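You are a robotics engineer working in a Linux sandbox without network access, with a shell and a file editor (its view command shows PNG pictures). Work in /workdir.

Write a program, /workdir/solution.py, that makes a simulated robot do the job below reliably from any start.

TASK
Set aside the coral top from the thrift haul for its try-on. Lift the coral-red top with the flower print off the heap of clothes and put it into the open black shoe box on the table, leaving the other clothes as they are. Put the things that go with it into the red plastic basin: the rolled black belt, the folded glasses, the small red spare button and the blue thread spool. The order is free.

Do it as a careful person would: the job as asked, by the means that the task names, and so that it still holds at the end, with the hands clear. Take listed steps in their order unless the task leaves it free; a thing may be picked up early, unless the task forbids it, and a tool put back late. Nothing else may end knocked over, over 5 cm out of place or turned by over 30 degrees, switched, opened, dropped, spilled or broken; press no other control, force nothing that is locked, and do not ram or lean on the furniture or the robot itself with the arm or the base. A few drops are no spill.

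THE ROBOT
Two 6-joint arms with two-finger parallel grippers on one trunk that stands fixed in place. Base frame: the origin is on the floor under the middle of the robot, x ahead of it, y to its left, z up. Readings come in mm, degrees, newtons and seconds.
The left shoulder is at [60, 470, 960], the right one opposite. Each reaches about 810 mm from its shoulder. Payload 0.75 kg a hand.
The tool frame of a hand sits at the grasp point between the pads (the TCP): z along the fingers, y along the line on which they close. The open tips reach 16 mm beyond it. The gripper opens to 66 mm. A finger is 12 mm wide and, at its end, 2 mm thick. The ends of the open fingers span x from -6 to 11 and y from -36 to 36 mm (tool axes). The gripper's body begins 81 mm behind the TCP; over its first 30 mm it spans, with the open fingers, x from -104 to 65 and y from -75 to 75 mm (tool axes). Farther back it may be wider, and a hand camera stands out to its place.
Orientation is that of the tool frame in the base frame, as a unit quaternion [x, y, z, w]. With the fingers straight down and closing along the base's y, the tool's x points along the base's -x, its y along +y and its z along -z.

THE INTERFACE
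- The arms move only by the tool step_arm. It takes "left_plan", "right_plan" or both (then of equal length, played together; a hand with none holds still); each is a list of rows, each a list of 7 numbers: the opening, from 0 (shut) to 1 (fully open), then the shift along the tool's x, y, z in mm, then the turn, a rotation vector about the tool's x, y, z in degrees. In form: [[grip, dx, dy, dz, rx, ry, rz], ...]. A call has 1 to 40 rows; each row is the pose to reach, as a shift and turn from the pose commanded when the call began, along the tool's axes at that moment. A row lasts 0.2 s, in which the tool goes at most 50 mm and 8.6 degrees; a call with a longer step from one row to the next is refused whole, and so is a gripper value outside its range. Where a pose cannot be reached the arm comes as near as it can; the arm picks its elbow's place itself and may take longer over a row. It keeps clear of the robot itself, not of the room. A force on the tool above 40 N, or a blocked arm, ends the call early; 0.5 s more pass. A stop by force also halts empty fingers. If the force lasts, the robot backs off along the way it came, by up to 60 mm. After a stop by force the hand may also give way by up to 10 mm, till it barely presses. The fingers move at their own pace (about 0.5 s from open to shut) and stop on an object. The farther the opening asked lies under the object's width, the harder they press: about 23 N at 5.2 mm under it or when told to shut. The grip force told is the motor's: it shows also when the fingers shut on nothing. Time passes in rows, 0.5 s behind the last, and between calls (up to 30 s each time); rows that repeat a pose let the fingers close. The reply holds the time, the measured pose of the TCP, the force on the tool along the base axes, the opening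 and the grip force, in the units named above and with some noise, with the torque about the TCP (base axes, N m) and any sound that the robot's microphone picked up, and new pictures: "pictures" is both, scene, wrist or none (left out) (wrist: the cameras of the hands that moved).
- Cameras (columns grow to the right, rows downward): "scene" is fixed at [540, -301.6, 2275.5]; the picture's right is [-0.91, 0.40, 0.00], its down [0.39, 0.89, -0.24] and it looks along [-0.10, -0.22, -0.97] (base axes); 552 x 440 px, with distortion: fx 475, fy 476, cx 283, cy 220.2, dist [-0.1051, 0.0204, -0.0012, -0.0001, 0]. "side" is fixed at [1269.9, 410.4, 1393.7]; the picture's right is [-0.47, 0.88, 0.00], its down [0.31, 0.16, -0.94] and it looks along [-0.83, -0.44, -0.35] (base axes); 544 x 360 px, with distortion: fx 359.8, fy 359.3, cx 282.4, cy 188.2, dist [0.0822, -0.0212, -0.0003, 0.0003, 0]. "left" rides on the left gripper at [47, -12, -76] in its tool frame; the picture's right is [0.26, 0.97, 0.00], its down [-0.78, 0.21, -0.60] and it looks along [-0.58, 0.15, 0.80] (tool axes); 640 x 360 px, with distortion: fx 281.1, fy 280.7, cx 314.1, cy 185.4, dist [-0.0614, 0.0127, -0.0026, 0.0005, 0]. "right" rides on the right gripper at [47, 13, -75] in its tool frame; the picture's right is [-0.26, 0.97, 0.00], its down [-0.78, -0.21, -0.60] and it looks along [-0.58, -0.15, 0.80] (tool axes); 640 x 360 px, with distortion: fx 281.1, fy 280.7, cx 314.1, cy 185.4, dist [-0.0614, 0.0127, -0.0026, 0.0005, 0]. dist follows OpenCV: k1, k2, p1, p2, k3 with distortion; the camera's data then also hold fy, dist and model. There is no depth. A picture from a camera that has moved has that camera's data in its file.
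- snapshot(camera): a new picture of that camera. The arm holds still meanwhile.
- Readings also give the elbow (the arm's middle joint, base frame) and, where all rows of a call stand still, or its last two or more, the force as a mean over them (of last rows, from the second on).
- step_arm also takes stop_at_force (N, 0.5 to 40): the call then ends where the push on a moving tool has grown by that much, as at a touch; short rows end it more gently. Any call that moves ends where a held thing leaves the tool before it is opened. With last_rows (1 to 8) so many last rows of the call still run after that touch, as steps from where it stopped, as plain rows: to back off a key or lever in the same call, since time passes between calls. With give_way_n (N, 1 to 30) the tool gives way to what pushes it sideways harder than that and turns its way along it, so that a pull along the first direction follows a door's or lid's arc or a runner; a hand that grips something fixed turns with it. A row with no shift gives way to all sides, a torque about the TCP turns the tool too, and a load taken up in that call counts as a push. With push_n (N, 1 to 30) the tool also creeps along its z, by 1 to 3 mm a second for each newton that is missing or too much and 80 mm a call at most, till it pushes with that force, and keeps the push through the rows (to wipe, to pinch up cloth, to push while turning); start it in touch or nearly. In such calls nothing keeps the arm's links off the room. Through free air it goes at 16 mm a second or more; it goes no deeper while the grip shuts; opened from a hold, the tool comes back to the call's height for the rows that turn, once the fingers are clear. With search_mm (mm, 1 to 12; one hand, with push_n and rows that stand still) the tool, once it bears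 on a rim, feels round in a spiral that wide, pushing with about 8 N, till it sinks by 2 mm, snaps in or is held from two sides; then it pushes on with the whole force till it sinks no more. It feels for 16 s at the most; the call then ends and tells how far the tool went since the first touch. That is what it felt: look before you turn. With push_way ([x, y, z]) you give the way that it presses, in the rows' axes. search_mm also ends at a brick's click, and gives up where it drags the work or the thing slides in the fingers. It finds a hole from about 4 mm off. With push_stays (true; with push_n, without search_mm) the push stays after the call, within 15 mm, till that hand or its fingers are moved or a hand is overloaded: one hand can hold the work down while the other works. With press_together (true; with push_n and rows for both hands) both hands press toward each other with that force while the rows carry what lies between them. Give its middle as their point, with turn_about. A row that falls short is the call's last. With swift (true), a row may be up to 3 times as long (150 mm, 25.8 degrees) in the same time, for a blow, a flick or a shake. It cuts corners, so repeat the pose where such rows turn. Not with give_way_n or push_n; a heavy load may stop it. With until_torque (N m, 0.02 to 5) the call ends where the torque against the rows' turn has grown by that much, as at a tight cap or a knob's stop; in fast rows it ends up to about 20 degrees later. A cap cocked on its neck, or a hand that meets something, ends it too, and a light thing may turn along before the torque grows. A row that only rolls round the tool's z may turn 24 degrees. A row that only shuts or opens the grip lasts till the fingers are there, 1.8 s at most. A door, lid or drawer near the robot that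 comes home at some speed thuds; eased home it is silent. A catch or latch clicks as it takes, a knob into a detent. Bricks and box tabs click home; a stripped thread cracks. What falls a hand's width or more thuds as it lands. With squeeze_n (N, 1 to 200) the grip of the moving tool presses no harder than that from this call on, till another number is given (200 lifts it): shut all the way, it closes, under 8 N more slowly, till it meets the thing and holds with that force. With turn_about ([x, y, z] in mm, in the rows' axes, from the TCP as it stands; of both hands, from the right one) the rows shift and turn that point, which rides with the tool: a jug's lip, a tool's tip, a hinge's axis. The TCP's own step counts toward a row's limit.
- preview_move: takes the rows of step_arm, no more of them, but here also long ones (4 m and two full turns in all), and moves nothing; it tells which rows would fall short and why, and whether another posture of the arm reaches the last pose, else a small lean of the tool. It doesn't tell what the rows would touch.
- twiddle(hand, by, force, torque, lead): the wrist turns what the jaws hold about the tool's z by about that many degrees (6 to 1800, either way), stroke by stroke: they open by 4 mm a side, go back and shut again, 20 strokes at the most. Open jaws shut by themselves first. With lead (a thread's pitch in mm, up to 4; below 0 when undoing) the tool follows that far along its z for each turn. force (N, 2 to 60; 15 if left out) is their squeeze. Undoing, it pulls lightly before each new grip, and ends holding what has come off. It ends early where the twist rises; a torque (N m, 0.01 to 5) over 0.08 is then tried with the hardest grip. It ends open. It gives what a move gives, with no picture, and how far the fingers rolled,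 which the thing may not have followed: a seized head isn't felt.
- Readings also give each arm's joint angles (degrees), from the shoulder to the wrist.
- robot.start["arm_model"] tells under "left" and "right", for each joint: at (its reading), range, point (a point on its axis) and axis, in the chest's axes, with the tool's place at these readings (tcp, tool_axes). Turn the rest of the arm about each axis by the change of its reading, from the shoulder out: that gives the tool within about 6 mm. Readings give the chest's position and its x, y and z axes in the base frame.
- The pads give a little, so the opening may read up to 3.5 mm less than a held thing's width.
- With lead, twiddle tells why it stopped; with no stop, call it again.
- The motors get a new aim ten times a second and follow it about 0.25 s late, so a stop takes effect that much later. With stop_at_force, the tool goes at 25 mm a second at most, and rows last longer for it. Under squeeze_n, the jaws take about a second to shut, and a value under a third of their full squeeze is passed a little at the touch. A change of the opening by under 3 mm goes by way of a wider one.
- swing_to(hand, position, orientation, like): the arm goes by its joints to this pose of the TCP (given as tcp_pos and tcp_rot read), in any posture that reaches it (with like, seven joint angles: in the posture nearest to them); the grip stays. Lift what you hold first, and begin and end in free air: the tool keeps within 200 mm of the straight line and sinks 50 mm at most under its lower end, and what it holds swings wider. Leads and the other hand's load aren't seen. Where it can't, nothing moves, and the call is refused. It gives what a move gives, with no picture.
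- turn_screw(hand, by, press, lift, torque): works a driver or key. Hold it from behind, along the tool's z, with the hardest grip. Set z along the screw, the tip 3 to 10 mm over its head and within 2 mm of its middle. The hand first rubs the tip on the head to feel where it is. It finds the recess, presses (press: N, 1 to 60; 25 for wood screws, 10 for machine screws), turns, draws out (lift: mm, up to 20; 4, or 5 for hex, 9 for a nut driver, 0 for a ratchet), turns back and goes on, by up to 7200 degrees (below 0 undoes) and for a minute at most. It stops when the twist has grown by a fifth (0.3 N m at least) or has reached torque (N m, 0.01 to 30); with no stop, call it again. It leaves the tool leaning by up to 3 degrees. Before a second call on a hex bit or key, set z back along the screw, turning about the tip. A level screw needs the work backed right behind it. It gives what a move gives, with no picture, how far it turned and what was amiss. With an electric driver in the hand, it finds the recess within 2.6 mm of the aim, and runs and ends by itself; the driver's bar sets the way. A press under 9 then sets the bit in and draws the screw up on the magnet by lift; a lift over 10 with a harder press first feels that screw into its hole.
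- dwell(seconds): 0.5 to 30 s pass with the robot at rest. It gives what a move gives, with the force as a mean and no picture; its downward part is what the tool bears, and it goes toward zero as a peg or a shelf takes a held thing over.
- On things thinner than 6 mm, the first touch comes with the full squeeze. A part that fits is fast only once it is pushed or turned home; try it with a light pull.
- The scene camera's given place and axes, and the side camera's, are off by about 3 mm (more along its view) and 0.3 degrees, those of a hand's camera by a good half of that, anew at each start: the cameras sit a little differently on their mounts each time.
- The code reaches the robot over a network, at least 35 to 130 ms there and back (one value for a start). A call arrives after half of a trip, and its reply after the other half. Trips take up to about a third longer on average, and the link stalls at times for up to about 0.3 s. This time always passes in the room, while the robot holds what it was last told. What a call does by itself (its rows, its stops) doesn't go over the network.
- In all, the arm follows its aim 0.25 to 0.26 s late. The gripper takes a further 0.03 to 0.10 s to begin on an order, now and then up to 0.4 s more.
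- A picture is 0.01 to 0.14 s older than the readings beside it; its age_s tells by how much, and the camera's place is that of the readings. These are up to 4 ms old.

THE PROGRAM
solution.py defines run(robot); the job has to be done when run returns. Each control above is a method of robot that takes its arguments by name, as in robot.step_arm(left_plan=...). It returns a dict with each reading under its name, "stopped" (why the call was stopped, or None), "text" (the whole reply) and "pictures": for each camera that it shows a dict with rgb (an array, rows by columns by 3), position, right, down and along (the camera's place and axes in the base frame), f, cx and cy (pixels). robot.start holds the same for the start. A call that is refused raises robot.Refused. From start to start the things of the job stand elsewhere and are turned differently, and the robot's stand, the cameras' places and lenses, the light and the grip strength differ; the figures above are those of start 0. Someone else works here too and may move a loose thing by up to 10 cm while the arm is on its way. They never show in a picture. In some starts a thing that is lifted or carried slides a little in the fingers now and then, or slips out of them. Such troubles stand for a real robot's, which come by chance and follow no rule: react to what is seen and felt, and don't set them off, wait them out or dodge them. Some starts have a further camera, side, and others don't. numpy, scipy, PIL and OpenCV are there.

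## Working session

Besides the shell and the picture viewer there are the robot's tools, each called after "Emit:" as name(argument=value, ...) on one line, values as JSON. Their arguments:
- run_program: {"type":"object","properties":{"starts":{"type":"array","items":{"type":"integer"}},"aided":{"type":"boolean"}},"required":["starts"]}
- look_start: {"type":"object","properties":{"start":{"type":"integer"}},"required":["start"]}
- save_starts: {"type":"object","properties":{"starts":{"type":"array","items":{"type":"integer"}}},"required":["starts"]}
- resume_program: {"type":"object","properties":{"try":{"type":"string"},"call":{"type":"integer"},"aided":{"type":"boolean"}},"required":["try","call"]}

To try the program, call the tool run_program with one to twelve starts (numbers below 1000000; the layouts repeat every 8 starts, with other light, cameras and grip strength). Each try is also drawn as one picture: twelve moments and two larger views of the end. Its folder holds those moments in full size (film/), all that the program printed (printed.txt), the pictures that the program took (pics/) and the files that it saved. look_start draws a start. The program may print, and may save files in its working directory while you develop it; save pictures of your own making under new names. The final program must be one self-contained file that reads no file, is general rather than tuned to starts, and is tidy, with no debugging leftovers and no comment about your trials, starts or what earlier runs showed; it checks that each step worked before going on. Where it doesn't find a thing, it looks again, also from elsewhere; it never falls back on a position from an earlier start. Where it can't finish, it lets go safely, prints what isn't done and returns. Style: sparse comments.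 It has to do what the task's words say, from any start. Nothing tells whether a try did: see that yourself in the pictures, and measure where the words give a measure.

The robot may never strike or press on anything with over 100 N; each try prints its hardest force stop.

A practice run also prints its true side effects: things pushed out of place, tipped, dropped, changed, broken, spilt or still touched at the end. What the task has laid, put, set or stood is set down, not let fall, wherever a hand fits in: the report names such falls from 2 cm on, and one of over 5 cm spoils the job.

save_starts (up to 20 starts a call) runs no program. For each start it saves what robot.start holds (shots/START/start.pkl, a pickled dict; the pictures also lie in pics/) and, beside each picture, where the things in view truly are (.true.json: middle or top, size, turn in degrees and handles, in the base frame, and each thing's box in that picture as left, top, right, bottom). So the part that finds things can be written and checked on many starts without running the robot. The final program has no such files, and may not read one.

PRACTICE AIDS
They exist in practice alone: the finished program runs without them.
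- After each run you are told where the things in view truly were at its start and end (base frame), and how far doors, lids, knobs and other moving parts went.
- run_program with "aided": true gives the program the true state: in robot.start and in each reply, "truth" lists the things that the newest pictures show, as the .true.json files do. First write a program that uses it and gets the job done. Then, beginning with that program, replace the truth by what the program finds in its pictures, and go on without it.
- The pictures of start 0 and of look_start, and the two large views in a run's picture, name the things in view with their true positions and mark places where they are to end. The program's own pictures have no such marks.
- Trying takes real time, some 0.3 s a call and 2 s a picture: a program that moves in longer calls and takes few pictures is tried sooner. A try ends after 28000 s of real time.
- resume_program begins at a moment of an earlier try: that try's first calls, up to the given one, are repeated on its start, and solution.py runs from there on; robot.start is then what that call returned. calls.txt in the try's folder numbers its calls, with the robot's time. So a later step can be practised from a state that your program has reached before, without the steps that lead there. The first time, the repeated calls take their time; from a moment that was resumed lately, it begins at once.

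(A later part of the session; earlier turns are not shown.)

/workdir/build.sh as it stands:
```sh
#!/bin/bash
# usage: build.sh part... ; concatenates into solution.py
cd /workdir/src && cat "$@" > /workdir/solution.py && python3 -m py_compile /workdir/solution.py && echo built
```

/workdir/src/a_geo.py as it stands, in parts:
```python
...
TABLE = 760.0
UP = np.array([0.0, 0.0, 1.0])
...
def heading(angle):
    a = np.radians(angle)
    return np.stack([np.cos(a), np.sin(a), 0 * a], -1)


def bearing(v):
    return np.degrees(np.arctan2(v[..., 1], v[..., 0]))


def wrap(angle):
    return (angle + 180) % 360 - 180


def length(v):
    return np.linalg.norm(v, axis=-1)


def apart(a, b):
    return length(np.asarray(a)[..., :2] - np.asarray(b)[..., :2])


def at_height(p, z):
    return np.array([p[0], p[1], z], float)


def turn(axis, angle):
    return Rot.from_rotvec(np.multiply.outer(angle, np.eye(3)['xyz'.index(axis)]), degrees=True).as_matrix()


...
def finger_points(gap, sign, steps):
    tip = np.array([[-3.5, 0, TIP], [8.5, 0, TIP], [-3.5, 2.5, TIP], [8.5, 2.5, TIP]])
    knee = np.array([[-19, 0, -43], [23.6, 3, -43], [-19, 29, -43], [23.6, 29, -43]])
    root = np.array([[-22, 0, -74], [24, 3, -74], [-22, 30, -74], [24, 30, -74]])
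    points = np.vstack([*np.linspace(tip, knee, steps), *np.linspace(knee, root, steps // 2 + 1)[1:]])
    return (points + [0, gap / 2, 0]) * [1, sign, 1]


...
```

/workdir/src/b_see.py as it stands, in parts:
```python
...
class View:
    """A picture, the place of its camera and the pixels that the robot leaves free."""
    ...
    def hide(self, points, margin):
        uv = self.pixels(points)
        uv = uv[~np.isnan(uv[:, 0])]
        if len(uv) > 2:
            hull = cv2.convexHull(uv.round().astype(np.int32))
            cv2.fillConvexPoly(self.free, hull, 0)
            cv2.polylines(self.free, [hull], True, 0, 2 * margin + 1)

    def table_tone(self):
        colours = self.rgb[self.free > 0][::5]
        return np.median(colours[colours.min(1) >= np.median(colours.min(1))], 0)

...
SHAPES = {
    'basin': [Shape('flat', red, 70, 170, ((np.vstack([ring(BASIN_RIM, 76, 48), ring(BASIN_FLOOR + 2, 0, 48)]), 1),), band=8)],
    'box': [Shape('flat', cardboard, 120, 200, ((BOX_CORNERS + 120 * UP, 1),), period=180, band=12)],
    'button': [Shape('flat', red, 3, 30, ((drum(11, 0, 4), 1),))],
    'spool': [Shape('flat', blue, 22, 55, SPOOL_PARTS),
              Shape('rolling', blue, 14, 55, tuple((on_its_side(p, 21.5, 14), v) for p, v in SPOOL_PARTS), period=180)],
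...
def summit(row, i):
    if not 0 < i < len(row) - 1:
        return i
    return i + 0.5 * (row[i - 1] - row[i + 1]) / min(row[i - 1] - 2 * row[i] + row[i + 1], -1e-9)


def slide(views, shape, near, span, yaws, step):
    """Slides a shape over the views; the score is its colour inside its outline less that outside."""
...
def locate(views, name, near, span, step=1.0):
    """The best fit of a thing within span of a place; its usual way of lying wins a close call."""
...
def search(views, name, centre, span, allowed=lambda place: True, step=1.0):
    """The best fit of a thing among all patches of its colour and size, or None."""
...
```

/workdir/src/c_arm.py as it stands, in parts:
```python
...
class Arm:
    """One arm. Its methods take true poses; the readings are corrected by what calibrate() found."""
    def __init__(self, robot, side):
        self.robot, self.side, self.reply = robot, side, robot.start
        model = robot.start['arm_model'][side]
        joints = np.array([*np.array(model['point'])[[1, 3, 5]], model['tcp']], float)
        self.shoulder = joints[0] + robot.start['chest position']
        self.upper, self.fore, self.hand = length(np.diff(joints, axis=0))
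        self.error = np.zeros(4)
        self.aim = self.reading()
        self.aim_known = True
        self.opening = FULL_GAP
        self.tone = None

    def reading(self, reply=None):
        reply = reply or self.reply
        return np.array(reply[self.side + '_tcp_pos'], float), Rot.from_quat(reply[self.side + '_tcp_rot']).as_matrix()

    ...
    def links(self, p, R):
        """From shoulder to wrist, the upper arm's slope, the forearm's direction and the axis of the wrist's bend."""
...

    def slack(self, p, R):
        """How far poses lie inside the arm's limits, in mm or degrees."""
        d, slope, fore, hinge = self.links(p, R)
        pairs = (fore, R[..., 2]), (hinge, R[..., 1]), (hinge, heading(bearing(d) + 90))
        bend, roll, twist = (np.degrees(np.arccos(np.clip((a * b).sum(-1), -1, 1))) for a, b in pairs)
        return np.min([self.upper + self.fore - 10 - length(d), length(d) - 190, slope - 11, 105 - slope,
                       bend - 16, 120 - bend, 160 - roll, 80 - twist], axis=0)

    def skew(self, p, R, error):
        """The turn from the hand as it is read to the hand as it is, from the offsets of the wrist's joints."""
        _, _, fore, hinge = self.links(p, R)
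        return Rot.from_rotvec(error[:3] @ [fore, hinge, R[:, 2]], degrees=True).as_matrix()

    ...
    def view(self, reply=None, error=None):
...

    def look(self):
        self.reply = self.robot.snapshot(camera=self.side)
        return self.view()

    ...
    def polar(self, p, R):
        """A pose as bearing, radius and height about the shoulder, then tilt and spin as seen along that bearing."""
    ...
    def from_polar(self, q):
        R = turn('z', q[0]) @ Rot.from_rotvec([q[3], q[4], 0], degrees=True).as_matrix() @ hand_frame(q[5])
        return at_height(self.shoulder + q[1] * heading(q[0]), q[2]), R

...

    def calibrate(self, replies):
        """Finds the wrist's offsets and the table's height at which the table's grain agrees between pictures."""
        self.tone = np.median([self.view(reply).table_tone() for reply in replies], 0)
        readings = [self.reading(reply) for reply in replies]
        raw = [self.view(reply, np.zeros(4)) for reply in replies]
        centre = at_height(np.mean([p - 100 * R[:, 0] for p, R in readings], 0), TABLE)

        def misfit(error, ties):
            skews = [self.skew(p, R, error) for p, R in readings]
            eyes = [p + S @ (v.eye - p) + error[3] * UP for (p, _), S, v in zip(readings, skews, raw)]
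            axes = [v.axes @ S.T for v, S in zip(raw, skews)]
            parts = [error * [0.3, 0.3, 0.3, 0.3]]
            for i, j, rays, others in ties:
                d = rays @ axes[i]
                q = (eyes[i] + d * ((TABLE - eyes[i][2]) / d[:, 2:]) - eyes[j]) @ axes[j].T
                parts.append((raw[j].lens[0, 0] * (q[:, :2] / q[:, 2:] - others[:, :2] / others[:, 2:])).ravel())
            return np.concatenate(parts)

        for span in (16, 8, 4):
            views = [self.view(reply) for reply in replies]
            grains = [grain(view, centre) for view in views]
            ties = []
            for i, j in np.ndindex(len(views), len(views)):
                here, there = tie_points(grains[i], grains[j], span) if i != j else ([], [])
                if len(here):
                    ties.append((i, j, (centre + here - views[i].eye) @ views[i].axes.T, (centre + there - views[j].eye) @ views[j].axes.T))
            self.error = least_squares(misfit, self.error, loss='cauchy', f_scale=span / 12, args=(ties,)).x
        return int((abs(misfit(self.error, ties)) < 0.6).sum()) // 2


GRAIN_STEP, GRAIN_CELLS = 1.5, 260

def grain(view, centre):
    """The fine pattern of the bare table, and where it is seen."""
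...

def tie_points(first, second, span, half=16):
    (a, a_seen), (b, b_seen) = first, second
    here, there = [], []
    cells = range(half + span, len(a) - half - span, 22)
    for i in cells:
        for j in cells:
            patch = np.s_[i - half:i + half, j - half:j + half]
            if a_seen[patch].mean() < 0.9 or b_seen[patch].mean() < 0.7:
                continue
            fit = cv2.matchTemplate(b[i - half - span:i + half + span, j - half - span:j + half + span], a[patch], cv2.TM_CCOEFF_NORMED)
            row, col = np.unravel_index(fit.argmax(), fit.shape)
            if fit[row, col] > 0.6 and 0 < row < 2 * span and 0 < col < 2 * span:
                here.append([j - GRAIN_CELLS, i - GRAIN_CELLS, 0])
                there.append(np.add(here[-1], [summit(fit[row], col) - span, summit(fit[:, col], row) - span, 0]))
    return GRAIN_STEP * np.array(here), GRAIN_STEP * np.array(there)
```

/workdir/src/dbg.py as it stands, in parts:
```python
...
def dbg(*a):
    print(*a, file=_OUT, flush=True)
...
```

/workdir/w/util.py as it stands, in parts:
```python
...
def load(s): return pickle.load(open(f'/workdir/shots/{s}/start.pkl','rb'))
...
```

```bash
cd /workdir && cut -c1-170 runs/010_start7/out.txt | grep '#' | tail -8; cat > w/t_det.py <<'EOF'
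import sys,time,pickle; sys.path.insert(0,'/workdir/w')
exec(''.join(open('/workdir/src/'+f).read() for f in('a_geo.py','b_see.py','c_arm.py')))
np.set_printoptions(suppress=True,precision=1,linewidth=200)
class Rb: pass
def open_run(run):
    L=pickle.load(open(f'/workdir/runs/{run}/log.pkl','rb')); rb=Rb(); rb.start=L[0][2]
    side='left' if any('left_plan' in l[1] for l in L) else 'right'
    a=Arm(rb,side); a.error,a.tone=pickle.load(open(f'/workdir/runs/{run}/cal.pkl','rb'))[side]
    T={t['name']:t for t in rb.start['truth']}
    return L,a,[l[2] for l in L[1:] if side in l[2]['pictures']],T
NAMES=dict(button='button',spool='thread spool',belt='rolled belt',glasses='folded glasses',basin='red plastic basin')
def true_place(T,n):
    t=T[NAMES[n]]; c=np.array(t['centre'])
    if n=='belt': c=c-20*heading(t['yaw'])
    if n=='glasses': c=c+1.6*heading(t['yaw'])
    return c
if __name__=='__main__':
  for s in sys.argv[1:]:
    L,a,S,T=open_run(f'010_start{s}'); V=[a.view(r) for r in S]; t0=time.time(); o=f'{s} {a.error}'
    basin=true_place(T,'basin')
    for k,n in enumerate(NAMES):
        c=true_place(T,n)
        f=search(V[:6],n,basin,450,lambda p: n=='basin' or apart(p,basin)>90,step=1.0)
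        g=locate([V[6+k]],n,c+[20,-30,0],110)
        o+=f'\n   {n:8s}'+''.join(f' | {(h.place-c)[:2]} {wrap(h.yaw-T[NAMES[n]]["yaw"]) if n=="glasses" else 0:.0f} {h.shape.pose} s={h.score:.2f} v={h.seen:.1f}' if h else ' | NONE' for h in (f,g))
        if n=='belt':
            b=[slide([V[6+k]],sh,g.place,2,np.arange(0,360,3),1.0) for sh in SHAPES['buckle']]
            o+=' buckle '+str([(round(wrap(x.yaw-T[NAMES[n]]["yaw"])),round(float(x.score),2)) for x in b])
    print(o,f'{time.time()-t0:.0f}s')
EOF
python3 w/t_det.py 0 1 2 3 7 33
```

```text
  #6 step_ n=6 t=8 real=3 p=[ 503.9 -414.6  970.4] lag=[-2.9  0.7  0.4] F=[-16.  -2.  -5.] gap=66.0 gf=0.1  
  #7 step_ n=11 t=11 real=4 p=[ 517.8 -574.3  969.7] lag=[-0.2  1.6 -0.3] F=[-17.   4.  -4.] gap=66.0 gf=0.1  
  #8 step_ n=10 t=16 real=8 p=[ 574.3 -613.2  856.7] lag=[-0.2  0.9  4.3] F=[0. 1. 6.] gap=66.0 gf=0.0  
  #9 step_ n=10 t=18 real=7 p=[ 586.  -514.7  862.4] lag=[ 0.9 -1.2  3.9] F=[ 2. -1.  5.] gap=66.0 gf=0.1  
  #10 step_ n=11 t=21 real=6 p=[ 537.6 -435.5  887.7] lag=[ 0.5 -0.2  5.1] F=[ 1. -0.  7.] gap=66.0 gf=0.1  
  #11 step_ n=9 t=24 real=6 p=[ 415.8 -523.1  886.5] lag=[0.3 0.2 3.9] F=[-1.  0.  7.] gap=66.0 gf=0.0  
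  #12 step_ n=10 t=26 real=27 p=[ 514.9 -709.8  911.8] lag=[1.4 1.5 2.7] F=[ 2. -0.  6.] gap=66.0 gf=0.0  
  #13 step_ n=7 t=28 real=3 p=[ 355.3 -627.1 1014.4] lag=[ 3.9 -2.1 -8.2] F=[13. -7.  1.] gap=66.0 gf=0.1  
0 [-1.   0.9 -0.4  1.4]
   button   | [1.2 0.8] 0 flat s=0.52 v=4.2 | [ 2.6 -3.2] 0 flat s=0.64 v=1.0
   spool    | [ 0.1 -0.3] 0 flat s=0.43 v=2.9 | [ 4.9 -3.1] 0 flat s=0.63 v=1.0
   belt     | [ 1.2 -2.1] 0 flat s=0.75 v=2.9 | [ 2.1 -3.8] 0 flat s=0.77 v=0.9 buckle [(5, 0.21), (86, 0.24)]
   glasses  | [0.7 2.1] 0 flat s=0.43 v=3.8 | [0.9 0.8] 0 flat s=0.51 v=0.9
   basin    | [-1.3  0.3] 0 flat s=0.48 v=2.9 | [ 0.6 -1.1] 0 flat s=0.66 v=0.7 11s
1 [-1.3  4.  -0.9  5.7]
   button   | [-2.   5.6] 0 flat s=0.65 v=4.0 | [-0.1  5.9] 0 flat s=0.73 v=1.0
   spool    | [-10.6   2.1] 0 rolling s=0.48 v=2.5 | [22.1 10.5] 0 flat s=0.84 v=0.8
   belt     | [-1.8  9.4] 0 flat s=0.70 v=4.0 | [-0.4 13.2] 0 flat s=0.66 v=1.0 buckle [(1, 0.29), (172, 0.13)]
   glasses  | [-1.8  2.1] -2 flat s=0.53 v=3.1 | [3.6 2.9] -2 flat s=0.53 v=1.0
   basin    | [ 3.  -0.3] 0 flat s=0.54 v=2.1 | [6.3 5.4] 0 flat s=0.38 v=0.7 14s
2 [0.2 2.  5.2 7.3]
   button   | [0.4 2.2] 0 flat s=0.60 v=3.8 | [1.6 2.8] 0 flat s=0.72 v=1.0
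   spool    | [1.1 3.6] 0 flat s=0.38 v=4.0 | [3.2 3.3] 0 flat s=0.51 v=1.0
   belt     | [-4.8  2.3] 0 flat s=0.73 v=4.6 | [-3.   2.9] 0 flat s=0.72 v=1.0 buckle [(5, 0.4), (-1, 0.08)]
   glasses  | [ 0.1 -0.8] 0 flat s=0.54 v=1.4 | [1.8 0.4] 0 flat s=0.52 v=1.0
   basin    | [1.9 0.1] 0 flat s=0.56 v=2.4 | [2.8 0.5] 0 flat s=0.82 v=0.6 6s
3 [1.9 2.1 4.1 4.4]
   button   | [1.6 1.9] 0 flat s=0.67 v=1.6 | [0.8 2. ] 0 flat s=0.77 v=1.0
   spool    | [3.9 6.5] 0 flat s=0.41 v=3.8 | [ 4.1 14.5] 0 flat s=0.71 v=1.0
   belt     | [2.2 4.9] 0 flat s=0.67 v=3.7 | [0.8 6.7] 0 flat s=0.62 v=1.0 buckle [(0, 0.33), (0, 0.16)]
   glasses  | [-2.3  1.9] -2 flat s=0.57 v=2.8 | [-0.8  4.5] 0 flat s=0.49 v=0.9
   basin    | [4.1 1.3] 0 flat s=0.55 v=2.0 | [12.6 25.7] 0 flat s=0.40 v=0.3 10s
7 [ 4.8  1.  -1.8  7.4]
   button   | [ 7.1 -1.2] 0 flat s=0.49 v=4.4 | [15.4  3.8] 0 flat s=0.72 v=1.0
   spool    | [4.6 1. ] 0 flat s=0.40 v=2.1 | [15.6  6.5] 0 flat s=0.67 v=1.0
   belt     | [ 7.4 -1.8] 0 flat s=0.74 v=3.5 | [10.  -3.3] 0 flat s=0.74 v=0.9 buckle [(6, 0.29), (6, 0.17)]
   glasses  | [ 7.  -0.9] -1 flat s=0.29 v=4.1 | [6.9 1. ] -1 flat s=0.50 v=1.0
   basin    | [ 4.9 -4. ] 0 flat s=0.59 v=2.4 | [15.7 -5.1] 0 flat s=0.41 v=0.7 17s
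33 [-1.4  4.8 -1.4 13.6]
   button   | [-0.7  7.5] 0 flat s=0.66 v=4.0 | [3.5 9. ] 0 flat s=0.77 v=1.0
   spool    | [ 0.6 10. ] 0 flat s=0.37 v=2.7 | [35.2 18.8] 0 flat s=0.80 v=0.6
   belt     | [-0.7 12.2] 0 flat s=0.67 v=4.0 | [ 3.  18.4] 0 flat s=0.56 v=1.0 buckle [(1, 0.24), (169, 0.14)]
   glasses  | [-0.1  3.8] 0 flat s=0.50 v=3.2 | [9.4 6.1] -2 flat s=0.48 v=1.0
   basin    | [6.1 2.8] 0 flat s=0.53 v=2.1 | [13.1 10.9] 0 flat s=0.39 v=0.7 15s
```

```bash
cd /workdir && cat > w/ba2.py <<'EOF'
import sys; sys.path.insert(0,'/workdir/w')
from t_det import *
import copy
def ba(run,maxn=11):
    L,a,S,T=open_run(run); S=S[:maxn]
    raw=[a.view(r,np.zeros(4)) for r in S]; RD=[a.reading(r) for r in S]
    X=np.array([[*Rot.from_matrix(a.skew(p,R,a.error)).as_rotvec(degrees=True),0,0,0] for p,R in RD])
    def fix(k,x):
        v=copy.copy(raw[k]); Q=Rot.from_rotvec(x[:3],degrees=True).as_matrix(); p=RD[k][0]
        v.eye=p+Q@(v.eye-p)+x[3:]; v.axes=v.axes@Q.T; return v
    centre=at_height(np.mean([p-70*R[:,0] for p,R in RD],0),TABLE)
    for span in(16,8,4):
        V=[fix(k,x) for k,x in enumerate(X)]; G=[grain(v,centre) for v in V]; ties=[]; anch=[]
        for i,j in np.ndindex(len(V),len(V)):
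            if i!=j:
                h,t=tie_points(G[i],G[j],span)
                if len(h)>2: ties.append((i,j,(centre+h-V[i].eye)@V[i].axes.T,(centre+t-V[j].eye)@V[j].axes.T))
        for k,v in enumerate(V):
            for n,w in(('button',3),('spool',1.5),('glasses',1.5)):
                c=true_place(T,n); sh=SHAPES[n][0]
                f=slide([v],sh,c,20,[T[NAMES[n]]['yaw']],1.0)
                if f.score>0.35 and f.seen>0.85: anch.append((k,(at_height(f.place,TABLE+sh.level)-v.eye)@v.axes.T,at_height(c,TABLE+sh.level),w))
        def res(x):
            x=x.reshape(-1,6); F=[fix(k,xx) for k,xx in enumerate(x)]; o=[]
            for i,j,r1,r2 in ties:
                d=r1@F[i].axes; q=(F[i].eye+d*((TABLE-F[i].eye[2])/d[:,2:])-F[j].eye)@F[j].axes.T
                o.append((281*(q[:,:2]/q[:,2:]-r2[:,:2]/r2[:,2:])).ravel())
            for k,r,P,w in anch:
                q=(P-F[k].eye)@F[k].axes.T; o.append(w*281*(q[:2]/q[2]-r[:2]/r[2]))
            o.append(((x-x.mean(0))*[.1,.1,.1,.1,.1,.1]).ravel())
            return np.concatenate(o)
        s=least_squares(res,X.ravel(),loss='soft_l1',f_scale=0.5,max_nfev=30); X=s.x.reshape(-1,6)
    nt=[sum(len(t[2]) for t in ties if k in t[:2]) for k in range(len(S))]
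    pickle.dump((X,nt,[r[a.side+'_joint angles'] for r in S],RD),open(f'/workdir/runs/{run}/X.pkl','wb'))
    A=np.array([np.array([*a.links(p,R)[2:],R[:,2]]).T for p,R in RD]); ok=np.array(nt)>40
    e=np.linalg.lstsq(A[ok].reshape(-1,3),X[ok,:3].ravel(),rcond=None)[0]
    print(run,'cal',a.error,'fit',e)
    for k,(x,(p,R)) in enumerate(zip(X,RD)):
        B=turn('z',-bearing(p-a.shoulder)); print('  ',a.polar(p,R).round().astype(int),nt[k],'rot',B@(x[:3]-A[k]@e),'pos',B@x[3:])
if __name__=='__main__':
    for s in sys.argv[1:]: ba(f'010_start{s}')
EOF
(python3 w/ba2.py 33 7 > /tmp/o1 & python3 w/ba2.py 1 2 > /tmp/o2; wait; cat /tmp/o1 /tmp/o2)
```

```text
010_start33 cal [-1.4  4.8 -1.4 13.6] fit [-1.3  4.3 -1.4]
   [   1  330 1034    0    0    0] 284 rot [-0.2 -0.1  0.1] pos [ 1.2  0.8 -1.3]
   [  16  330 1033    0    0    0] 540 rot [0.  0.1 0.1] pos [ 1.1 -5.  -1.3]
   [  31  331 1031    0    0    0] 551 rot [0.1 0.  0. ] pos [-0.5 -9.  -1.6]
   [  46  331 1028   -1    0    0] 341 rot [ 0.2 -0.1 -0.1] pos [ -3.2 -12.6  -2. ]
   [ 36 448 968  -1   0  25] 265 rot [-0.1  0.  -0.1] pos [-3.1 -8.4 -0.7]
   [ 16 469 970   0   0 -25] 363 rot [-0.1 -0.  -0.1] pos [-1.5 -2.1 -1.7]
   [ 24 366 880   0  -5  -2] 325 rot [0.  0.1 0. ] pos [-1.5 -5.6 -0.4]
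   [ 22 580 835   0 -40  -2] 99 rot [0.5 0.1 0.4] pos [-1.6 -0.3 -8.2]
   [ 34 430 880   1  -5  -2] 293 rot [ 0.   0.1 -0.1] pos [-3.8 -7.5 -0.1]
   [ 15 310 880   1  -6  -2] 246 rot [-0.1 -0.3  0. ] pos [ 1.1 -2.8 -2.7]
   [  1 510 912   1 -15  -2] 153 rot [-0.   0.   0.1] pos [-1.3  2.7 -4.3]
010_start7 cal [ 4.8  1.  -1.8  7.4] fit [ 4.4  0.6 -1.5]
   [ -28  328 1031    0    0    0] 101 rot [ 0.2 -0.2 -0.2] pos [-4.5  2.8 -1.7]
   [ -14  329 1031    0    0    0] 333 rot [-0.  -0.2 -0.1] pos [-4.7  1.9 -1.6]
   [   2  330 1029    0    0    0] 397 rot [ 0.1 -0.2 -0. ] pos [-6.1  0.3 -0.6]
   [  17  331 1028    0    0    0] 190 rot [ 0.1 -0.3  0. ] pos [-8.9  0.1 -0.4]
   [  7 447 970   0   0  25] 263 rot [0.1 0.  0.1] pos [-6.1 -1.9  1.1]
   [-13 469 970   0   0 -25] 181 rot [ 0.1 -0.2  0.1] pos [-4.1 -0.  -0.4]
   [-16 534 857  -2 -27   1] 79 rot [-1.2  0.5 -0.4] pos [-2.3 -5.7 -2.4]
   [ -5 528 862  -3 -23   2] 130 rot [-0.1  0.1 -0.1] pos [-5.4 -6.5 -2.2]
   [  4 479 888  -4  -1   0] 225 rot [ 0.2 -0.   0.1] pos [-6.9 -2.1  0. ]
   [ -9 360 886  -4  -1   1] 186 rot [-0.1  0.3 -0.1] pos [-4.5 -0.2  0.3]
   [-28 514 912  -4 -15   0] 45 rot [ 0.   0.1 -0.2] pos [-3.2 -2.4 -3.2]
010_start1 cal [-1.3  4.  -0.9  5.7] fit [-1.3  4.  -1.2]
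   [   1  330 1034    0   -1    0] 110 rot [-0.3 -0.   0. ] pos [ 5.2  3.3 -5.5]
   [  16  330 1032   -1    0    0] 261 rot [ 0.3 -0.1  0.1] pos [ 5.7 -4.7 -8.9]
   [  31  331 1031   -1    0    0] 338 rot [ 0.  -0.2 -0.1] pos [ 3.  -7.3 -8.9]
   [  46  331 1029   -1    0    0] 216 rot [ 0.   0.1 -0. ] pos [  1.5 -12.   -6.9]
   [ 36 448 967  -1   0  25] 190 rot [ 0.   0.1 -0.1] pos [-0.8 -7.4 -6.7]
   [ 16 468 969   0   0 -25] 197 rot [-0.1 -0.  -0.1] pos [ 2.  -2.3 -6.5]
   [ 24 367 889   1  -4  -1] 257 rot [-0.1  0.1 -0. ] pos [ 2.3 -4.1 -4.5]
   [ 22 581 844   0 -39  -2] 84 rot [ 0.2 -0.4  0.1] pos [  2.2   0.7 -11. ]
   [ 34 430 887   1  -4  -1] 202 rot [-0.   0.1 -0.1] pos [-0.7 -6.9 -4.6]
   [ 15 310 889   1  -4  -2] 141 rot [0.1 0.3 0.1] pos [ 2.3 -2.8 -2. ]
   [  1 509 919   1 -14  -1] 132 rot [0.  0.  0.2] pos [ 2.9  4.5 -8.6]
010_start2 cal [0.2 2.  5.2 7.3] fit [0.2 1.9 5.4]
   [  -5  328 1034    0    0    0] 392 rot [-0.  -0.1 -0.1] pos [ 1.   3.  -1.1]
   [  10  328 1033    0    0    0] 598 rot [-0.  -0.1 -0. ] pos [ 2.1  0.2 -0.9]
   [  25  329 1032    0    0    0] 724 rot [ 0. -0.  0.] pos [ 1.7 -2.9 -0.7]
   [  40  329 1030   -1    0    0] 470 rot [ 0.1 -0.1 -0. ] pos [ 0.8 -5.4 -1. ]
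   [ 31 446 969  -1   0  25] 346 rot [-0.2  0.1  0. ] pos [ 0.  -3.1  1.1]
   [ 11 468 970   0   0 -25] 478 rot [-0.   0.2  0.1] pos [ 0.8 -1.1  0.7]
   [ 16 459 888   0  -2   5] 369 rot [-0. -0. -0.] pos [-0.2 -1.4  0.6]
   [ 14 501 885   0  -5   5] 366 rot [0.  0.  0.1] pos [-0.2 -1.6  0.2]
   [ 34 372 886  -1  -3   6] 327 rot [ 0.  -0.1 -0.1] pos [ 0.1 -4.   0.7]
   [  8 250 887   0  -2   6] 177 rot [-0.   0.  -0.2] pos [1.6 0.6 1.7]
   [ -4 477 928   0  -2   5] 215 rot [0.1 0.1 0.2] pos [ 0.5  1.2 -0.4]
```

```bash
cd /workdir && (python3 w/ba2.py 0 3 4 > /tmp/o1 & python3 w/ba2.py 5 6 35 > /tmp/o2; wait); cat > w/e7.py <<'EOF'
import sys; sys.path.insert(0,'/workdir/w')
from t_det import *
def jac(a,p,R):
    d,slope,fore,hinge=a.links(p,R); w=a.shoulder+d; el=w-a.fore*fore; n=heading(bearing(d)+90)
    ax=np.array([UP,n,n,fore,hinge,R[:,2]]); pt=np.array([a.shoulder,a.shoulder,el,w,w,w])
    return ax.T,np.radians(np.cross(ax,p-pt)).T
for s in (0,1,2,3,4,5,6,7,33,35):
    run=f'010_start{s}'; L,a,S,T=open_run(run); X,nt,Q,RD=pickle.load(open(f'runs/{run}/X.pkl','rb')); ok=np.array(nt)>90
    J=[jac(a,p,R) for p,R in RD]; A=np.array([j[0] for j in J])[ok]; B=np.array([j[1] for j in J])[ok]; x=X[ok]; n=len(x); I=np.tile(np.eye(3),(n,1,1))
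    o=f'{s:2d}'
    for name,M in(('plain',np.concatenate([np.concatenate([A[...,3:],0*I],2)*4,np.concatenate([0*B[...,3:],I],2)],1)),
                  ('wrist',np.concatenate([np.concatenate([A[...,3:],0*I],2)*4,np.concatenate([B[...,3:],I],2)],1)),
                  ('all',np.concatenate([np.concatenate([A,0*I],2)*4,np.concatenate([B,I],2)],1))):
        y=x*[4,4,4,1,1,1]; M2=M.reshape(-1,M.shape[2]); e=np.linalg.solve(M2.T@M2+0.002*np.eye(M2.shape[1]),M2.T@y.ravel()); r=(M@e-y)/[4,4,4,1,1,1]
        o+=f' | {name} {np.sqrt((r[:,:3]**2).mean()):.2f} {np.sqrt((r[:,3:]**2).mean(0))}'+(f' {e}' if name=='all' else '')
    print(o)
EOF
python3 w/e7.py
```

```text
 0 | plain 0.11 [0.5 1.9 1.5] | wrist 0.11 [0.7 1.8 1.4] | all 0.12 [0.8 1.  1.3] [ 0.7  0.3 -0.5 -0.8  1.2 -0.2  1.4 -5.1  0.6]
 1 | plain 0.13 [2.2 3.8 2.1] | wrist 0.14 [2.1 1.2 2.4] | all 0.14 [1.3 1.  2. ] [ 0.8  0.1  1.4 -1.3  2.5 -0.4 19.1  2.   2.3]
 2 | plain 0.09 [1.1 1.9 0.9] | wrist 0.09 [0.9 0.7 1. ] | all 0.09 [0.8 0.4 0.8] [-0.2 -0.1  0.8  0.2  1.3  5.2  8.9  2.3  3.1]
 3 | plain 0.06 [1.2 3.  1.1] | wrist 0.07 [1.1 1.2 1.3] | all 0.06 [1.1 1.2 0.9] [ 0.2 -0.5  0.9  1.6  1.6  4.  14.8 -3.  -3.9]
 4 | plain 0.15 [0.5 1.7 2.2] | wrist 0.15 [0.8 1.4 2.2] | all 0.14 [0.9 0.8 1.9] [-0.5 -0.3  1.   0.9 -0.7 -2.4  4.3  4.4  2. ]
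 5 | plain 0.20 [2.1 2.2 1. ] | wrist 0.20 [1.8 2.1 1.1] | all 0.19 [1.1 1.4 0.8] [  0.7  -0.1   2.    0.5  -1.5   2.7   3.3 -10.4   8.2]
 6 | plain 0.11 [0.7 1.6 0.9] | wrist 0.12 [1.5 1.2 0.9] | all 0.10 [0.7 0.4 0.5] [-0.8 -0.5  0.6  1.5  0.  -2.5  3.4  1.5 -0.8]
 7 | plain 0.14 [1.7 3.1 1. ] | wrist 0.16 [1.9 2.3 1.1] | all 0.13 [0.9 1.2 1. ] [-1.  -1.   0.9  4.5  0.6 -2.5  0.6 -8.3 -2.5]
33 | plain 0.14 [2.3 4.1 2.2] | wrist 0.14 [2.  1.1 1.2] | all 0.11 [1.5 0.7 0.9] [ 0.6 -0.1  1.1 -1.4  3.3 -0.8 16.8  1.3  4.1]
35 | plain 0.11 [1.4 3.6 1.2] | wrist 0.12 [1.3 1.6 1.3] | all 0.11 [1.  1.1 0.8] [-0.2 -1.   1.5  1.9  1.6  3.9 12.8 -2.3 -4.4]
```

```bash
cd /workdir
python3 - <<'EOF'
import re
s=open('/workdir/src/c_arm.py').read()
a=s.index("    def slack(self"); b=s.index("    def look(self")
s=s[:a]+'''    def bent(self, p, R, offsets):
        """A pose after the joints from the shoulder outward have turned on by offsets."""
        d, _, fore, hinge = self.links(p, R)
        wrist, across = self.shoulder + d, heading(bearing(d) + 90)
        joints = (self.shoulder, across), (wrist - self.fore * fore, across), (wrist, fore), (wrist, hinge), (wrist, R[..., 2])
        for (point, axis), angle in reversed(list(zip(joints, offsets))):
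            spin = Rot.from_rotvec(axis * angle, degrees=True)
            p, R = point + spin.apply(p - point), spin.as_matrix() @ R
        return p, R

    def as_true(self, p, R, error=None):
        error = self.error if error is None else error
        p, R = self.bent(p, R, error[:5])
        return p - (self.bent(*self.datum, error[:5])[0] - self.datum[0]) + error[5] * UP, R

    def as_read(self, p, R):
        read_p, read_R = p, R
        for _ in range(3):
            true_p, true_R = self.as_true(read_p, read_R)
            read_p, read_R = read_p + p - true_p, R @ np.swapaxes(true_R, -1, -2) @ read_R
        return read_p, read_R

    def pose(self):
        return self.as_true(*self.reading())

    def slack(self, p, R):
        """How far poses lie inside the arm's limits, in mm or degrees."""
        p, R = self.as_read(p, R)
        d, slope, fore, hinge = self.links(p, R)
        pairs = (fore, R[..., 2]), (hinge, R[..., 1]), (hinge, heading(bearing(d) + 90))
        bend, roll, twist = (np.degrees(np.arccos(np.clip((a * b).sum(-1), -1, 1))) for a, b in pairs)
        return np.min([self.upper + self.fore - 10 - length(d), length(d) - 190, slope - 11, 105 - slope,
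                       bend - 16, 120 - bend, 160 - roll, 80 - twist], axis=0)

    def view(self, reply=None):
        reply = reply or self.reply
        view, (p, R) = View(reply['pictures'][self.side]), self.reading(reply)
        gap = reply[self.side + '_finger_gap']
        roots = np.mgrid[-30:25:12j, gap / 2:gap / 2 + 50:12j, -74:-45:4j].reshape(3, -1).T
        for sign in (1, -1):
            view.hide(p + finger_points(gap, sign, 40) @ R.T, 7)
            view.hide(p + roots * [1, sign, 1] @ R.T, 7)
        true_p, true_R = self.as_true(p, R)
        view.eye, view.axes, view.tone = true_p + (view.eye - p) @ R @ true_R.T, view.axes @ R @ true_R.T, self.tone
        return view

'''+s[b:]
a=s.index("    def calibrate(self"); b=s.index("GRAIN_STEP, GRAIN_CELLS =")
s=s[:a]+'''    def calibrate(self, replies):
        """Finds the joints' offsets and the table's height at which the table's grain agrees between pictures."""
        self.tone = np.median([self.view(reply).table_tone() for reply in replies], 0)
        p, R = (np.array(part) for part in zip(*map(self.reading, replies)))
        raw = [View(reply['pictures'][self.side]) for reply in replies]
        mounts, sights = np.einsum('nj,njk->nk', [v.eye for v in raw] - p, R), [v.axes for v in raw] @ R
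        centre = at_height((p - 80 * R[..., 0]).mean(0), TABLE)

        def misfit(error, first, second, rays, others):
            true_p, true_R = self.as_true(p, R, error)
            eyes, axes = true_p + np.einsum('njk,nk->nj', true_R, mounts), sights @ np.swapaxes(true_R, 1, 2)
            d = np.einsum('nj,njk->nk', rays, axes[first])
            q = np.einsum('njk,nk->nj', axes[second], eyes[first] + d * (TABLE - eyes[first, 2:]) / d[:, 2:] - eyes[second])
            return np.r_[raw[0].lens[0, 0] * (q[:, :2] / q[:, 2:] - others[:, :2] / others[:, 2:]).ravel(), error * PRIOR]

        for span in (20, 10, 4):
            views = [self.view(reply) for reply in replies]
            grains = [grain(view, centre) for view in views]
            ties = [(i, j, views[i].axes @ (centre + here - views[i].eye), views[j].axes @ (centre + there - views[j].eye))
                    for i, j in np.ndindex(len(views), len(views)) if i != j for here, there in tie_points(grains[i], grains[j], span)]
            if len(ties) < 20:
                return 0
            ties = [np.array(column) for column in zip(*ties)]
            self.error = least_squares(misfit, self.error, loss='soft_l1', f_scale=span / 12, args=ties).x
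        return int((abs(misfit(self.error, *ties)) < 0.6).sum()) // 2


PRIOR = np.array([1.5, 1.5, 0.2, 0.2, 0.2, 0.3])
'''+s[b:]
s=s.replace("self.error = np.zeros(4)","self.error = np.zeros(6)\n        self.datum = self.from_polar([0, 480, TABLE + 60, 0, 0, 0])")
a=s.index("def tie_points")
s=s[:a]+'''def tie_points(first, second, span, half=16):
    (a, a_seen), (b, b_seen) = first, second
    cells = range(half + span, len(a) - half - span, 22)
    for i in cells:
        for j in cells:
            patch = np.s_[i - half:i + half, j - half:j + half]
            if a_seen[i, j] and b_seen[i, j] and a_seen[patch].mean() > 0.85 and b_seen[patch].mean() > 0.7:
                fit = cv2.matchTemplate(b[i - half - span:i + half + span, j - half - span:j + half + span], a[patch], cv2.TM_CCOEFF_NORMED)
                row, col = np.unravel_index(fit.argmax(), fit.shape)
                if fit[row, col] > 0.6 and 0 < row < 2 * span and 0 < col < 2 * span:
                    here = np.array([j - GRAIN_CELLS, i - GRAIN_CELLS, 0])
                    yield GRAIN_STEP * here, GRAIN_STEP * (here + [summit(fit[row], col) - span, summit(fit[:, col], row) - span, 0])

'''
open('/workdir/src/c_arm.py','w').write(s)
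EOF
sed -i 's/; a.error,a.tone=pickle.load(open(f.*$/; c=pickle.load(open(f"\/workdir\/runs\/{run}\/cal.pkl","rb"))[side]; a.tone=c[1]; a.error=c[0] if len(c[0])==6 else a.error/' w/t_det.py
cat > w/t_cal.py <<'EOF'
import sys; sys.path.insert(0,'/workdir/w')
from t_det import *
for s in sys.argv[1:]:
  run=f'010_start{s}'
  for idx in (range(6),range(11)):
    L,a,S,T=open_run(run); t0=time.time(); n=a.calibrate([S[i] for i in idx]); V=[a.view(r) for r in S]; t1=time.time()-t0
    o=''
    for k,nm in enumerate(('button','spool','belt','glasses','basin')):
        c=true_place(T,nm); sh=SHAPES[nm][0]; y=[T[NAMES[nm]]['yaw']]
        f=slide(V[:6],sh,c,25,y,1.0); g=slide([V[6+k]],sh,f.place,25,y,1.0); o+=f' {nm[:2]} {(f.place-c)[:2].round().astype(int)}{(g.place-f.place)[:2].round().astype(int)}'
    print(s,len(idx),n,a.error,f'{t1:.0f}s',o)
EOF
(python3 w/t_cal.py 0 1 2 3 4 5 > /tmp/o1 & python3 w/t_cal.py 6 7 12 28 33 35 > /tmp/o2; wait; cat /tmp/o1 /tmp/o2)
```

```text
0 6 327 [ 0.4 -0.  -0.8  0.7 -0.3 -0.7] 2s  bu [-1  2][-1 -1] sp [-2  0][1 0] be [ 1 -3][ 0 -1] gl [0 2][ 0 -1] ba [-5  3][2 1]
0 11 783 [ 0.2 -0.  -0.9  0.8 -0.2 -0.5] 4s  bu [-2  2][ 0 -1] sp [-2 -1][2 1] be [ 1 -4][0 0] gl [0 2][ 0 -1] ba [-5  2][2 1]
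1 6 249 [ 0.3  0.7 -1.2  2.6 -0.4 -4.6] 2s  bu [2 0][-3 -1] sp [-1 -2][ 2 -1] be [3 2][-4  0] gl [ 1 -1][-3 -1] ba [-3 -4][-1 -2]
1 11 631 [-0.3 -0.3 -1.2  4.  -0.5 -3.6] 5s  bu [0 0][0 0] sp [-3 -1][6 0] be [0 2][-2  1] gl [-3 -1][0 0] ba [-4 -4][0 0]
2 6 845 [ 0.1 -0.8  0.3  2.4  5.3  2.6] 3s  bu [-1  0][1 0] sp [-1  2][ 2 -1] be [-5 -1][0 0] gl [-1 -1][1 1] ba [-1 -1][1 0]
2 11 2065 [ 0.  -0.1  0.3  1.7  5.3  2.9] 5s  bu [0 0][0 0] sp [0 2][ 1 -1] be [-4 -1][-1  0] gl [ 1 -2][-1  0] ba [ 1 -1][0 0]
3 6 873 [ 0.2  2.3  1.6 -0.6  3.9 -0.2] 3s  bu [ 4 -1][-4 -1] sp [-1 -2][-8 -5] be [ 6 -3][-3 -2] gl [ 2 -2][-5 -1] ba [ 2 -4][ 4 14]
3 11 1356 [-0.2  0.2  1.7  1.8  3.8 -0.3] 5s  bu [-1  0][-1 -1] sp [1 2][-1  1] be [ 0 -2][0 0] gl [-4 -2][0 0] ba [-3 -2][ 7 12]
4 6 494 [ 0.1  4.7  1.2 -4.9 -2.4  0.4] 3s  bu [ 6 -2][-6 -2] sp [ 0 -1][ 2 -1] be [ 8 -2][-7 -3] gl [ 7 -4][-11  -3] ba [ 2 -3][-2 -1]
4 11 1315 [ 0.1  0.1  1.2 -0.3 -2.3  1.3] 6s  bu [-1  0][-1  0] sp [-6  2][6 0] be [-1  1][-1  1] gl [-2 -3][-1  0] ba [-2 -2][0 1]
5 6 320 [ 0.1  7.5  0.1 -7.2  2.3  2.2] 2s  bu [15  2][-8  3] sp [12  2][-6  2] be [ 5 -2][-8  0] gl [15  3][-12  -1] ba [7 6][0 5]
5 11 830 [ 0.4  0.6  0.2 -0.4  2.5  2.5] 5s  bu [ 3 -1][0 1] sp [3 0][1 0] be [-3 -2][-1  1] gl [4 3][-1 -1] ba [-1  0][3 1]
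6 6 602 [-0.1 -3.   1.4  3.1 -2.4  0.7] 2s  bu [-5  3][1 0] sp [-2  4][-2  0] be [-12   3][2 1] gl [-6 -1][6 2] ba [-4  1][1 1]
6 11 1396 [-0.3  0.   1.4  0.3 -2.5  0.4] 5s  bu [-1  3][-1 -1] sp [2 3][-6 -3] be [-8  1][0 0] gl [-2 -1][0 1] ba [-1  0][0 1]
7 6 302 [ 0.4  3.6  4.1 -2.6 -2.2  3.5] 2s  bu [12  1][-3  4] sp [7 2][1 3] be [10 -3][-3  0] gl [14 -1][-7  2] ba [11  2][6 6]
7 11 672 [ 0.8  0.2  4.2  0.6 -2.1  2.7] 4s  bu [6 2][1 1] sp [2 3][5 1] be [ 5 -2][ 0 -1] gl [ 8 -1][-1  1] ba [6 1][8 4]
12 6 618 [ 0.4 -1.3  1.   0.7 -2.2  2.5] 3s  bu [-3  1][2 1] sp [-5 -1][5 4] be [-2  4][1 2] gl [-3 -1][2 1] ba [-3  0][2 1]
12 11 1692 [ 0.4 -0.2  1.1 -0.4 -2.3  2.8] 5s  bu [-1  1][0 0] sp [-3  0][3 3] be [0 4][-1  1] gl [ 0 -1][-1  0] ba [-1  0][1 0]
28 6 592 [ 0.2  5.1  1.3 -5.6 -2.3  1.8] 3s  bu [ 7 -2][-6 -3] sp [ 4 -6][-9 -2] be [ 9 -2][-7 -3] gl [ 8 -4][-11  -3] ba [ 2 -3][-2 -3]
28 11 1628 [-0.   0.3  1.3 -0.6 -2.2  2.7] 5s  bu [-1  0][-1 -1] sp [-3 -4][0 1] be [0 1][-1  1] gl [-1 -3][-1  0] ba [-3 -2][1 0]
33 6 584 [ 0.  -1.3 -1.4  5.3 -0.8  0.8] 3s  bu [0 1][2 1] sp [-3  0][11  2] be [1 4][0 2] gl [-1  0][2 1] ba [-3 -2][3 0]
33 11 1390 [-0.1 -0.1 -1.3  4.  -0.9  1.4] 5s  bu [3 1][0 0] sp [0 1][10  2] be [3 4][-1  1] gl [1 0][0 0] ba [ 0 -2][1 0]
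35 6 953 [-0.4  9.   2.1 -6.6  3.3 -0.2] 3s  bu [13 -1][-8 -4] sp [16 -3][-6 -1] be [19 -9][-9 -7] gl [16 -5][-16  -6] ba [ 7 -9][ 2 14]
35 11 1288 [-0.1  0.9  2.   1.6  3.7  0.3] 5s  bu [2 0][ 0 -1] sp [4 3][1 1] be [ 4 -2][-1  0] gl [ 0 -1][0 0] ba [-3 -3][10 11]
```

```bash
cd /workdir && ls src && sed -i 's/^PRIOR = .*/PRIOR = np.array([6.0, 6.0, 0.2, 0.2, 0.2, 0.4])/' src/c_arm.py && sed -i 's/for idx in (range(6),range(11)):/for idx in (range(6),[0,1,2,3,4,5,7,10]):/' w/t_cal.py && (python3 w/t_cal.py 1 3 4 5 > /tmp/o1 & python3 w/t_cal.py 7 28 33 35 > /tmp/o2; wait; cat /tmp/o1 /tmp/o2)
cat > w/t_vis.py <<'EOF'
import sys; sys.path.insert(0,'/workdir/w')
from t_det import *
ims=[]
for s,k in((3,10),(7,10),(33,7),(1,10),(0,8),(33,8)):
    L,a,S,T=open_run(f'010_start{s}'); ims.append(S[k]['pictures'][a.side]['rgb'][...,::-1])
cv2.imwrite('/workdir/w/a.png',np.vstack([np.hstack(ims[:3]),np.hstack(ims[3:])]))
EOF
python3 w/t_vis.py
```

```text
a_geo.py
b_see.py
c_arm.py
dbg.py
p_survey.py
1 6 247 [ 0.3  0.  -1.1  3.3 -0.4 -4.5] 2s  bu [1 0][-1 -1] sp [-2 -2][4 0] be [2 2][-3  0] gl [-1 -1][-2 -1] ba [-3 -4][-1 -2]
1 8 295 [ 0.  -1.4 -1.2  4.8 -0.4 -3.8] 3s  bu [-2  0][1 0] sp [-3 -1][6 1] be [-1  3][-1  2] gl [-4 -1][2 0] ba [-5 -4][0 0]
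3 6 857 [ 0.3  1.8  1.6 -0.1  3.9 -0.2] 3s  bu [ 3 -1][-4 -1] sp [-1 -1][-8 -5] be [ 5 -2][-3 -2] gl [ 0 -1][-3 -2] ba [ 1 -3][ 4 13]
3 8 924 [-0.  -0.9  1.7  2.7  3.9  0.2] 3s  bu [-2  0][0 0] sp [-1  2][-8 -6] be [-1 -1][1 1] gl [-5 -1][2 1] ba [-2 -1][ 7 13]
4 6 491 [ 0.2  3.2  1.2 -3.4 -2.3  0.4] 2s  bu [ 4 -2][-5 -2] sp [-2  0][ 3 -1] be [ 5 -1][-5 -2] gl [ 4 -3][-7 -2] ba [ 1 -3][-1  0]
4 8 680 [-0.   0.4  1.3 -0.6 -2.3  1. ] 3s  bu [-1  0][-1  0] sp [-6  2][6 0] be [-1  1][-1  0] gl [-2 -3][-2 -1] ba [-2 -2][0 1]
5 6 318 [ 0.2  5.9  0.1 -5.6  2.4  2.6] 2s  bu [12  1][-7  3] sp [10  1][-5  2] be [ 3 -2][-6  0] gl [12  3][-9  0] ba [6 4][1 4]
5 8 534 [ 0.4  1.2  0.2 -0.9  2.5  3.4] 3s  bu [ 4 -1][-1  1] sp [5 0][0 1] be [-1 -2][-1  0] gl [5 3][-2 -1] ba [1 0][3 1]
7 6 296 [ 0.5  1.4  4.1 -0.5 -2.1  3.9] 2s  bu [9 0][0 3] sp [4 2][4 2] be [ 7 -3][-1  0] gl [10 -1][-3  1] ba [9 0][7 5]
7 8 419 [ 0.9  1.   4.2 -0.2 -2.2  2.6] 2s  bu [7 2][-1  2] sp [3 3][4 1] be [ 6 -3][-1  0] gl [10 -1][-3  2] ba [7 2][8 5]
28 6 569 [ 0.2  4.3  1.3 -4.8 -2.3  2. ] 3s  bu [ 6 -1][-5 -2] sp [ 3 -6][-7 -1] be [ 7 -2][-6 -2] gl [ 7 -3][-10  -3] ba [ 2 -3][-1 -2]
28 8 857 [-0.   0.8  1.3 -1.1 -2.2  2.5] 3s  bu [-1 -1][-1 -1] sp [-2 -4][-1  1] be [0 0][-1  1] gl [ 0 -3][-2 -1] ba [-3 -2][1 0]
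33 6 570 [-0.  -0.  -1.4  4.1 -0.8  0.9] 2s  bu [3 1][0 0] sp [-1  0][10  2] be [3 3][-1  1] gl [1 0][0 0] ba [-2 -2][1 0]
33 8 762 [-0.   0.3 -1.3  3.7 -0.8  0.9] 3s  bu [3 1][-1  0] sp [-1  0][10  2] be [4 3][-2  1] gl [2 0][-1  0] ba [-1 -2][1 0]
35 6 948 [-0.4  8.3  2.1 -5.9  3.3 -0.2] 3s  bu [12 -1][-7 -3] sp [15 -2][-6 -1] be [18 -8][-9 -7] gl [14 -3][-14  -6] ba [ 6 -8][ 3 14]
35 8 920 [-0.2  1.2  2.   1.3  3.6  0.4] 3s  bu [1 0][ 1 -1] sp [5 3][0 0] be [ 4 -2][-1  0] gl [ 0 -1][-1 -1] ba [-3 -3][10 12]
```

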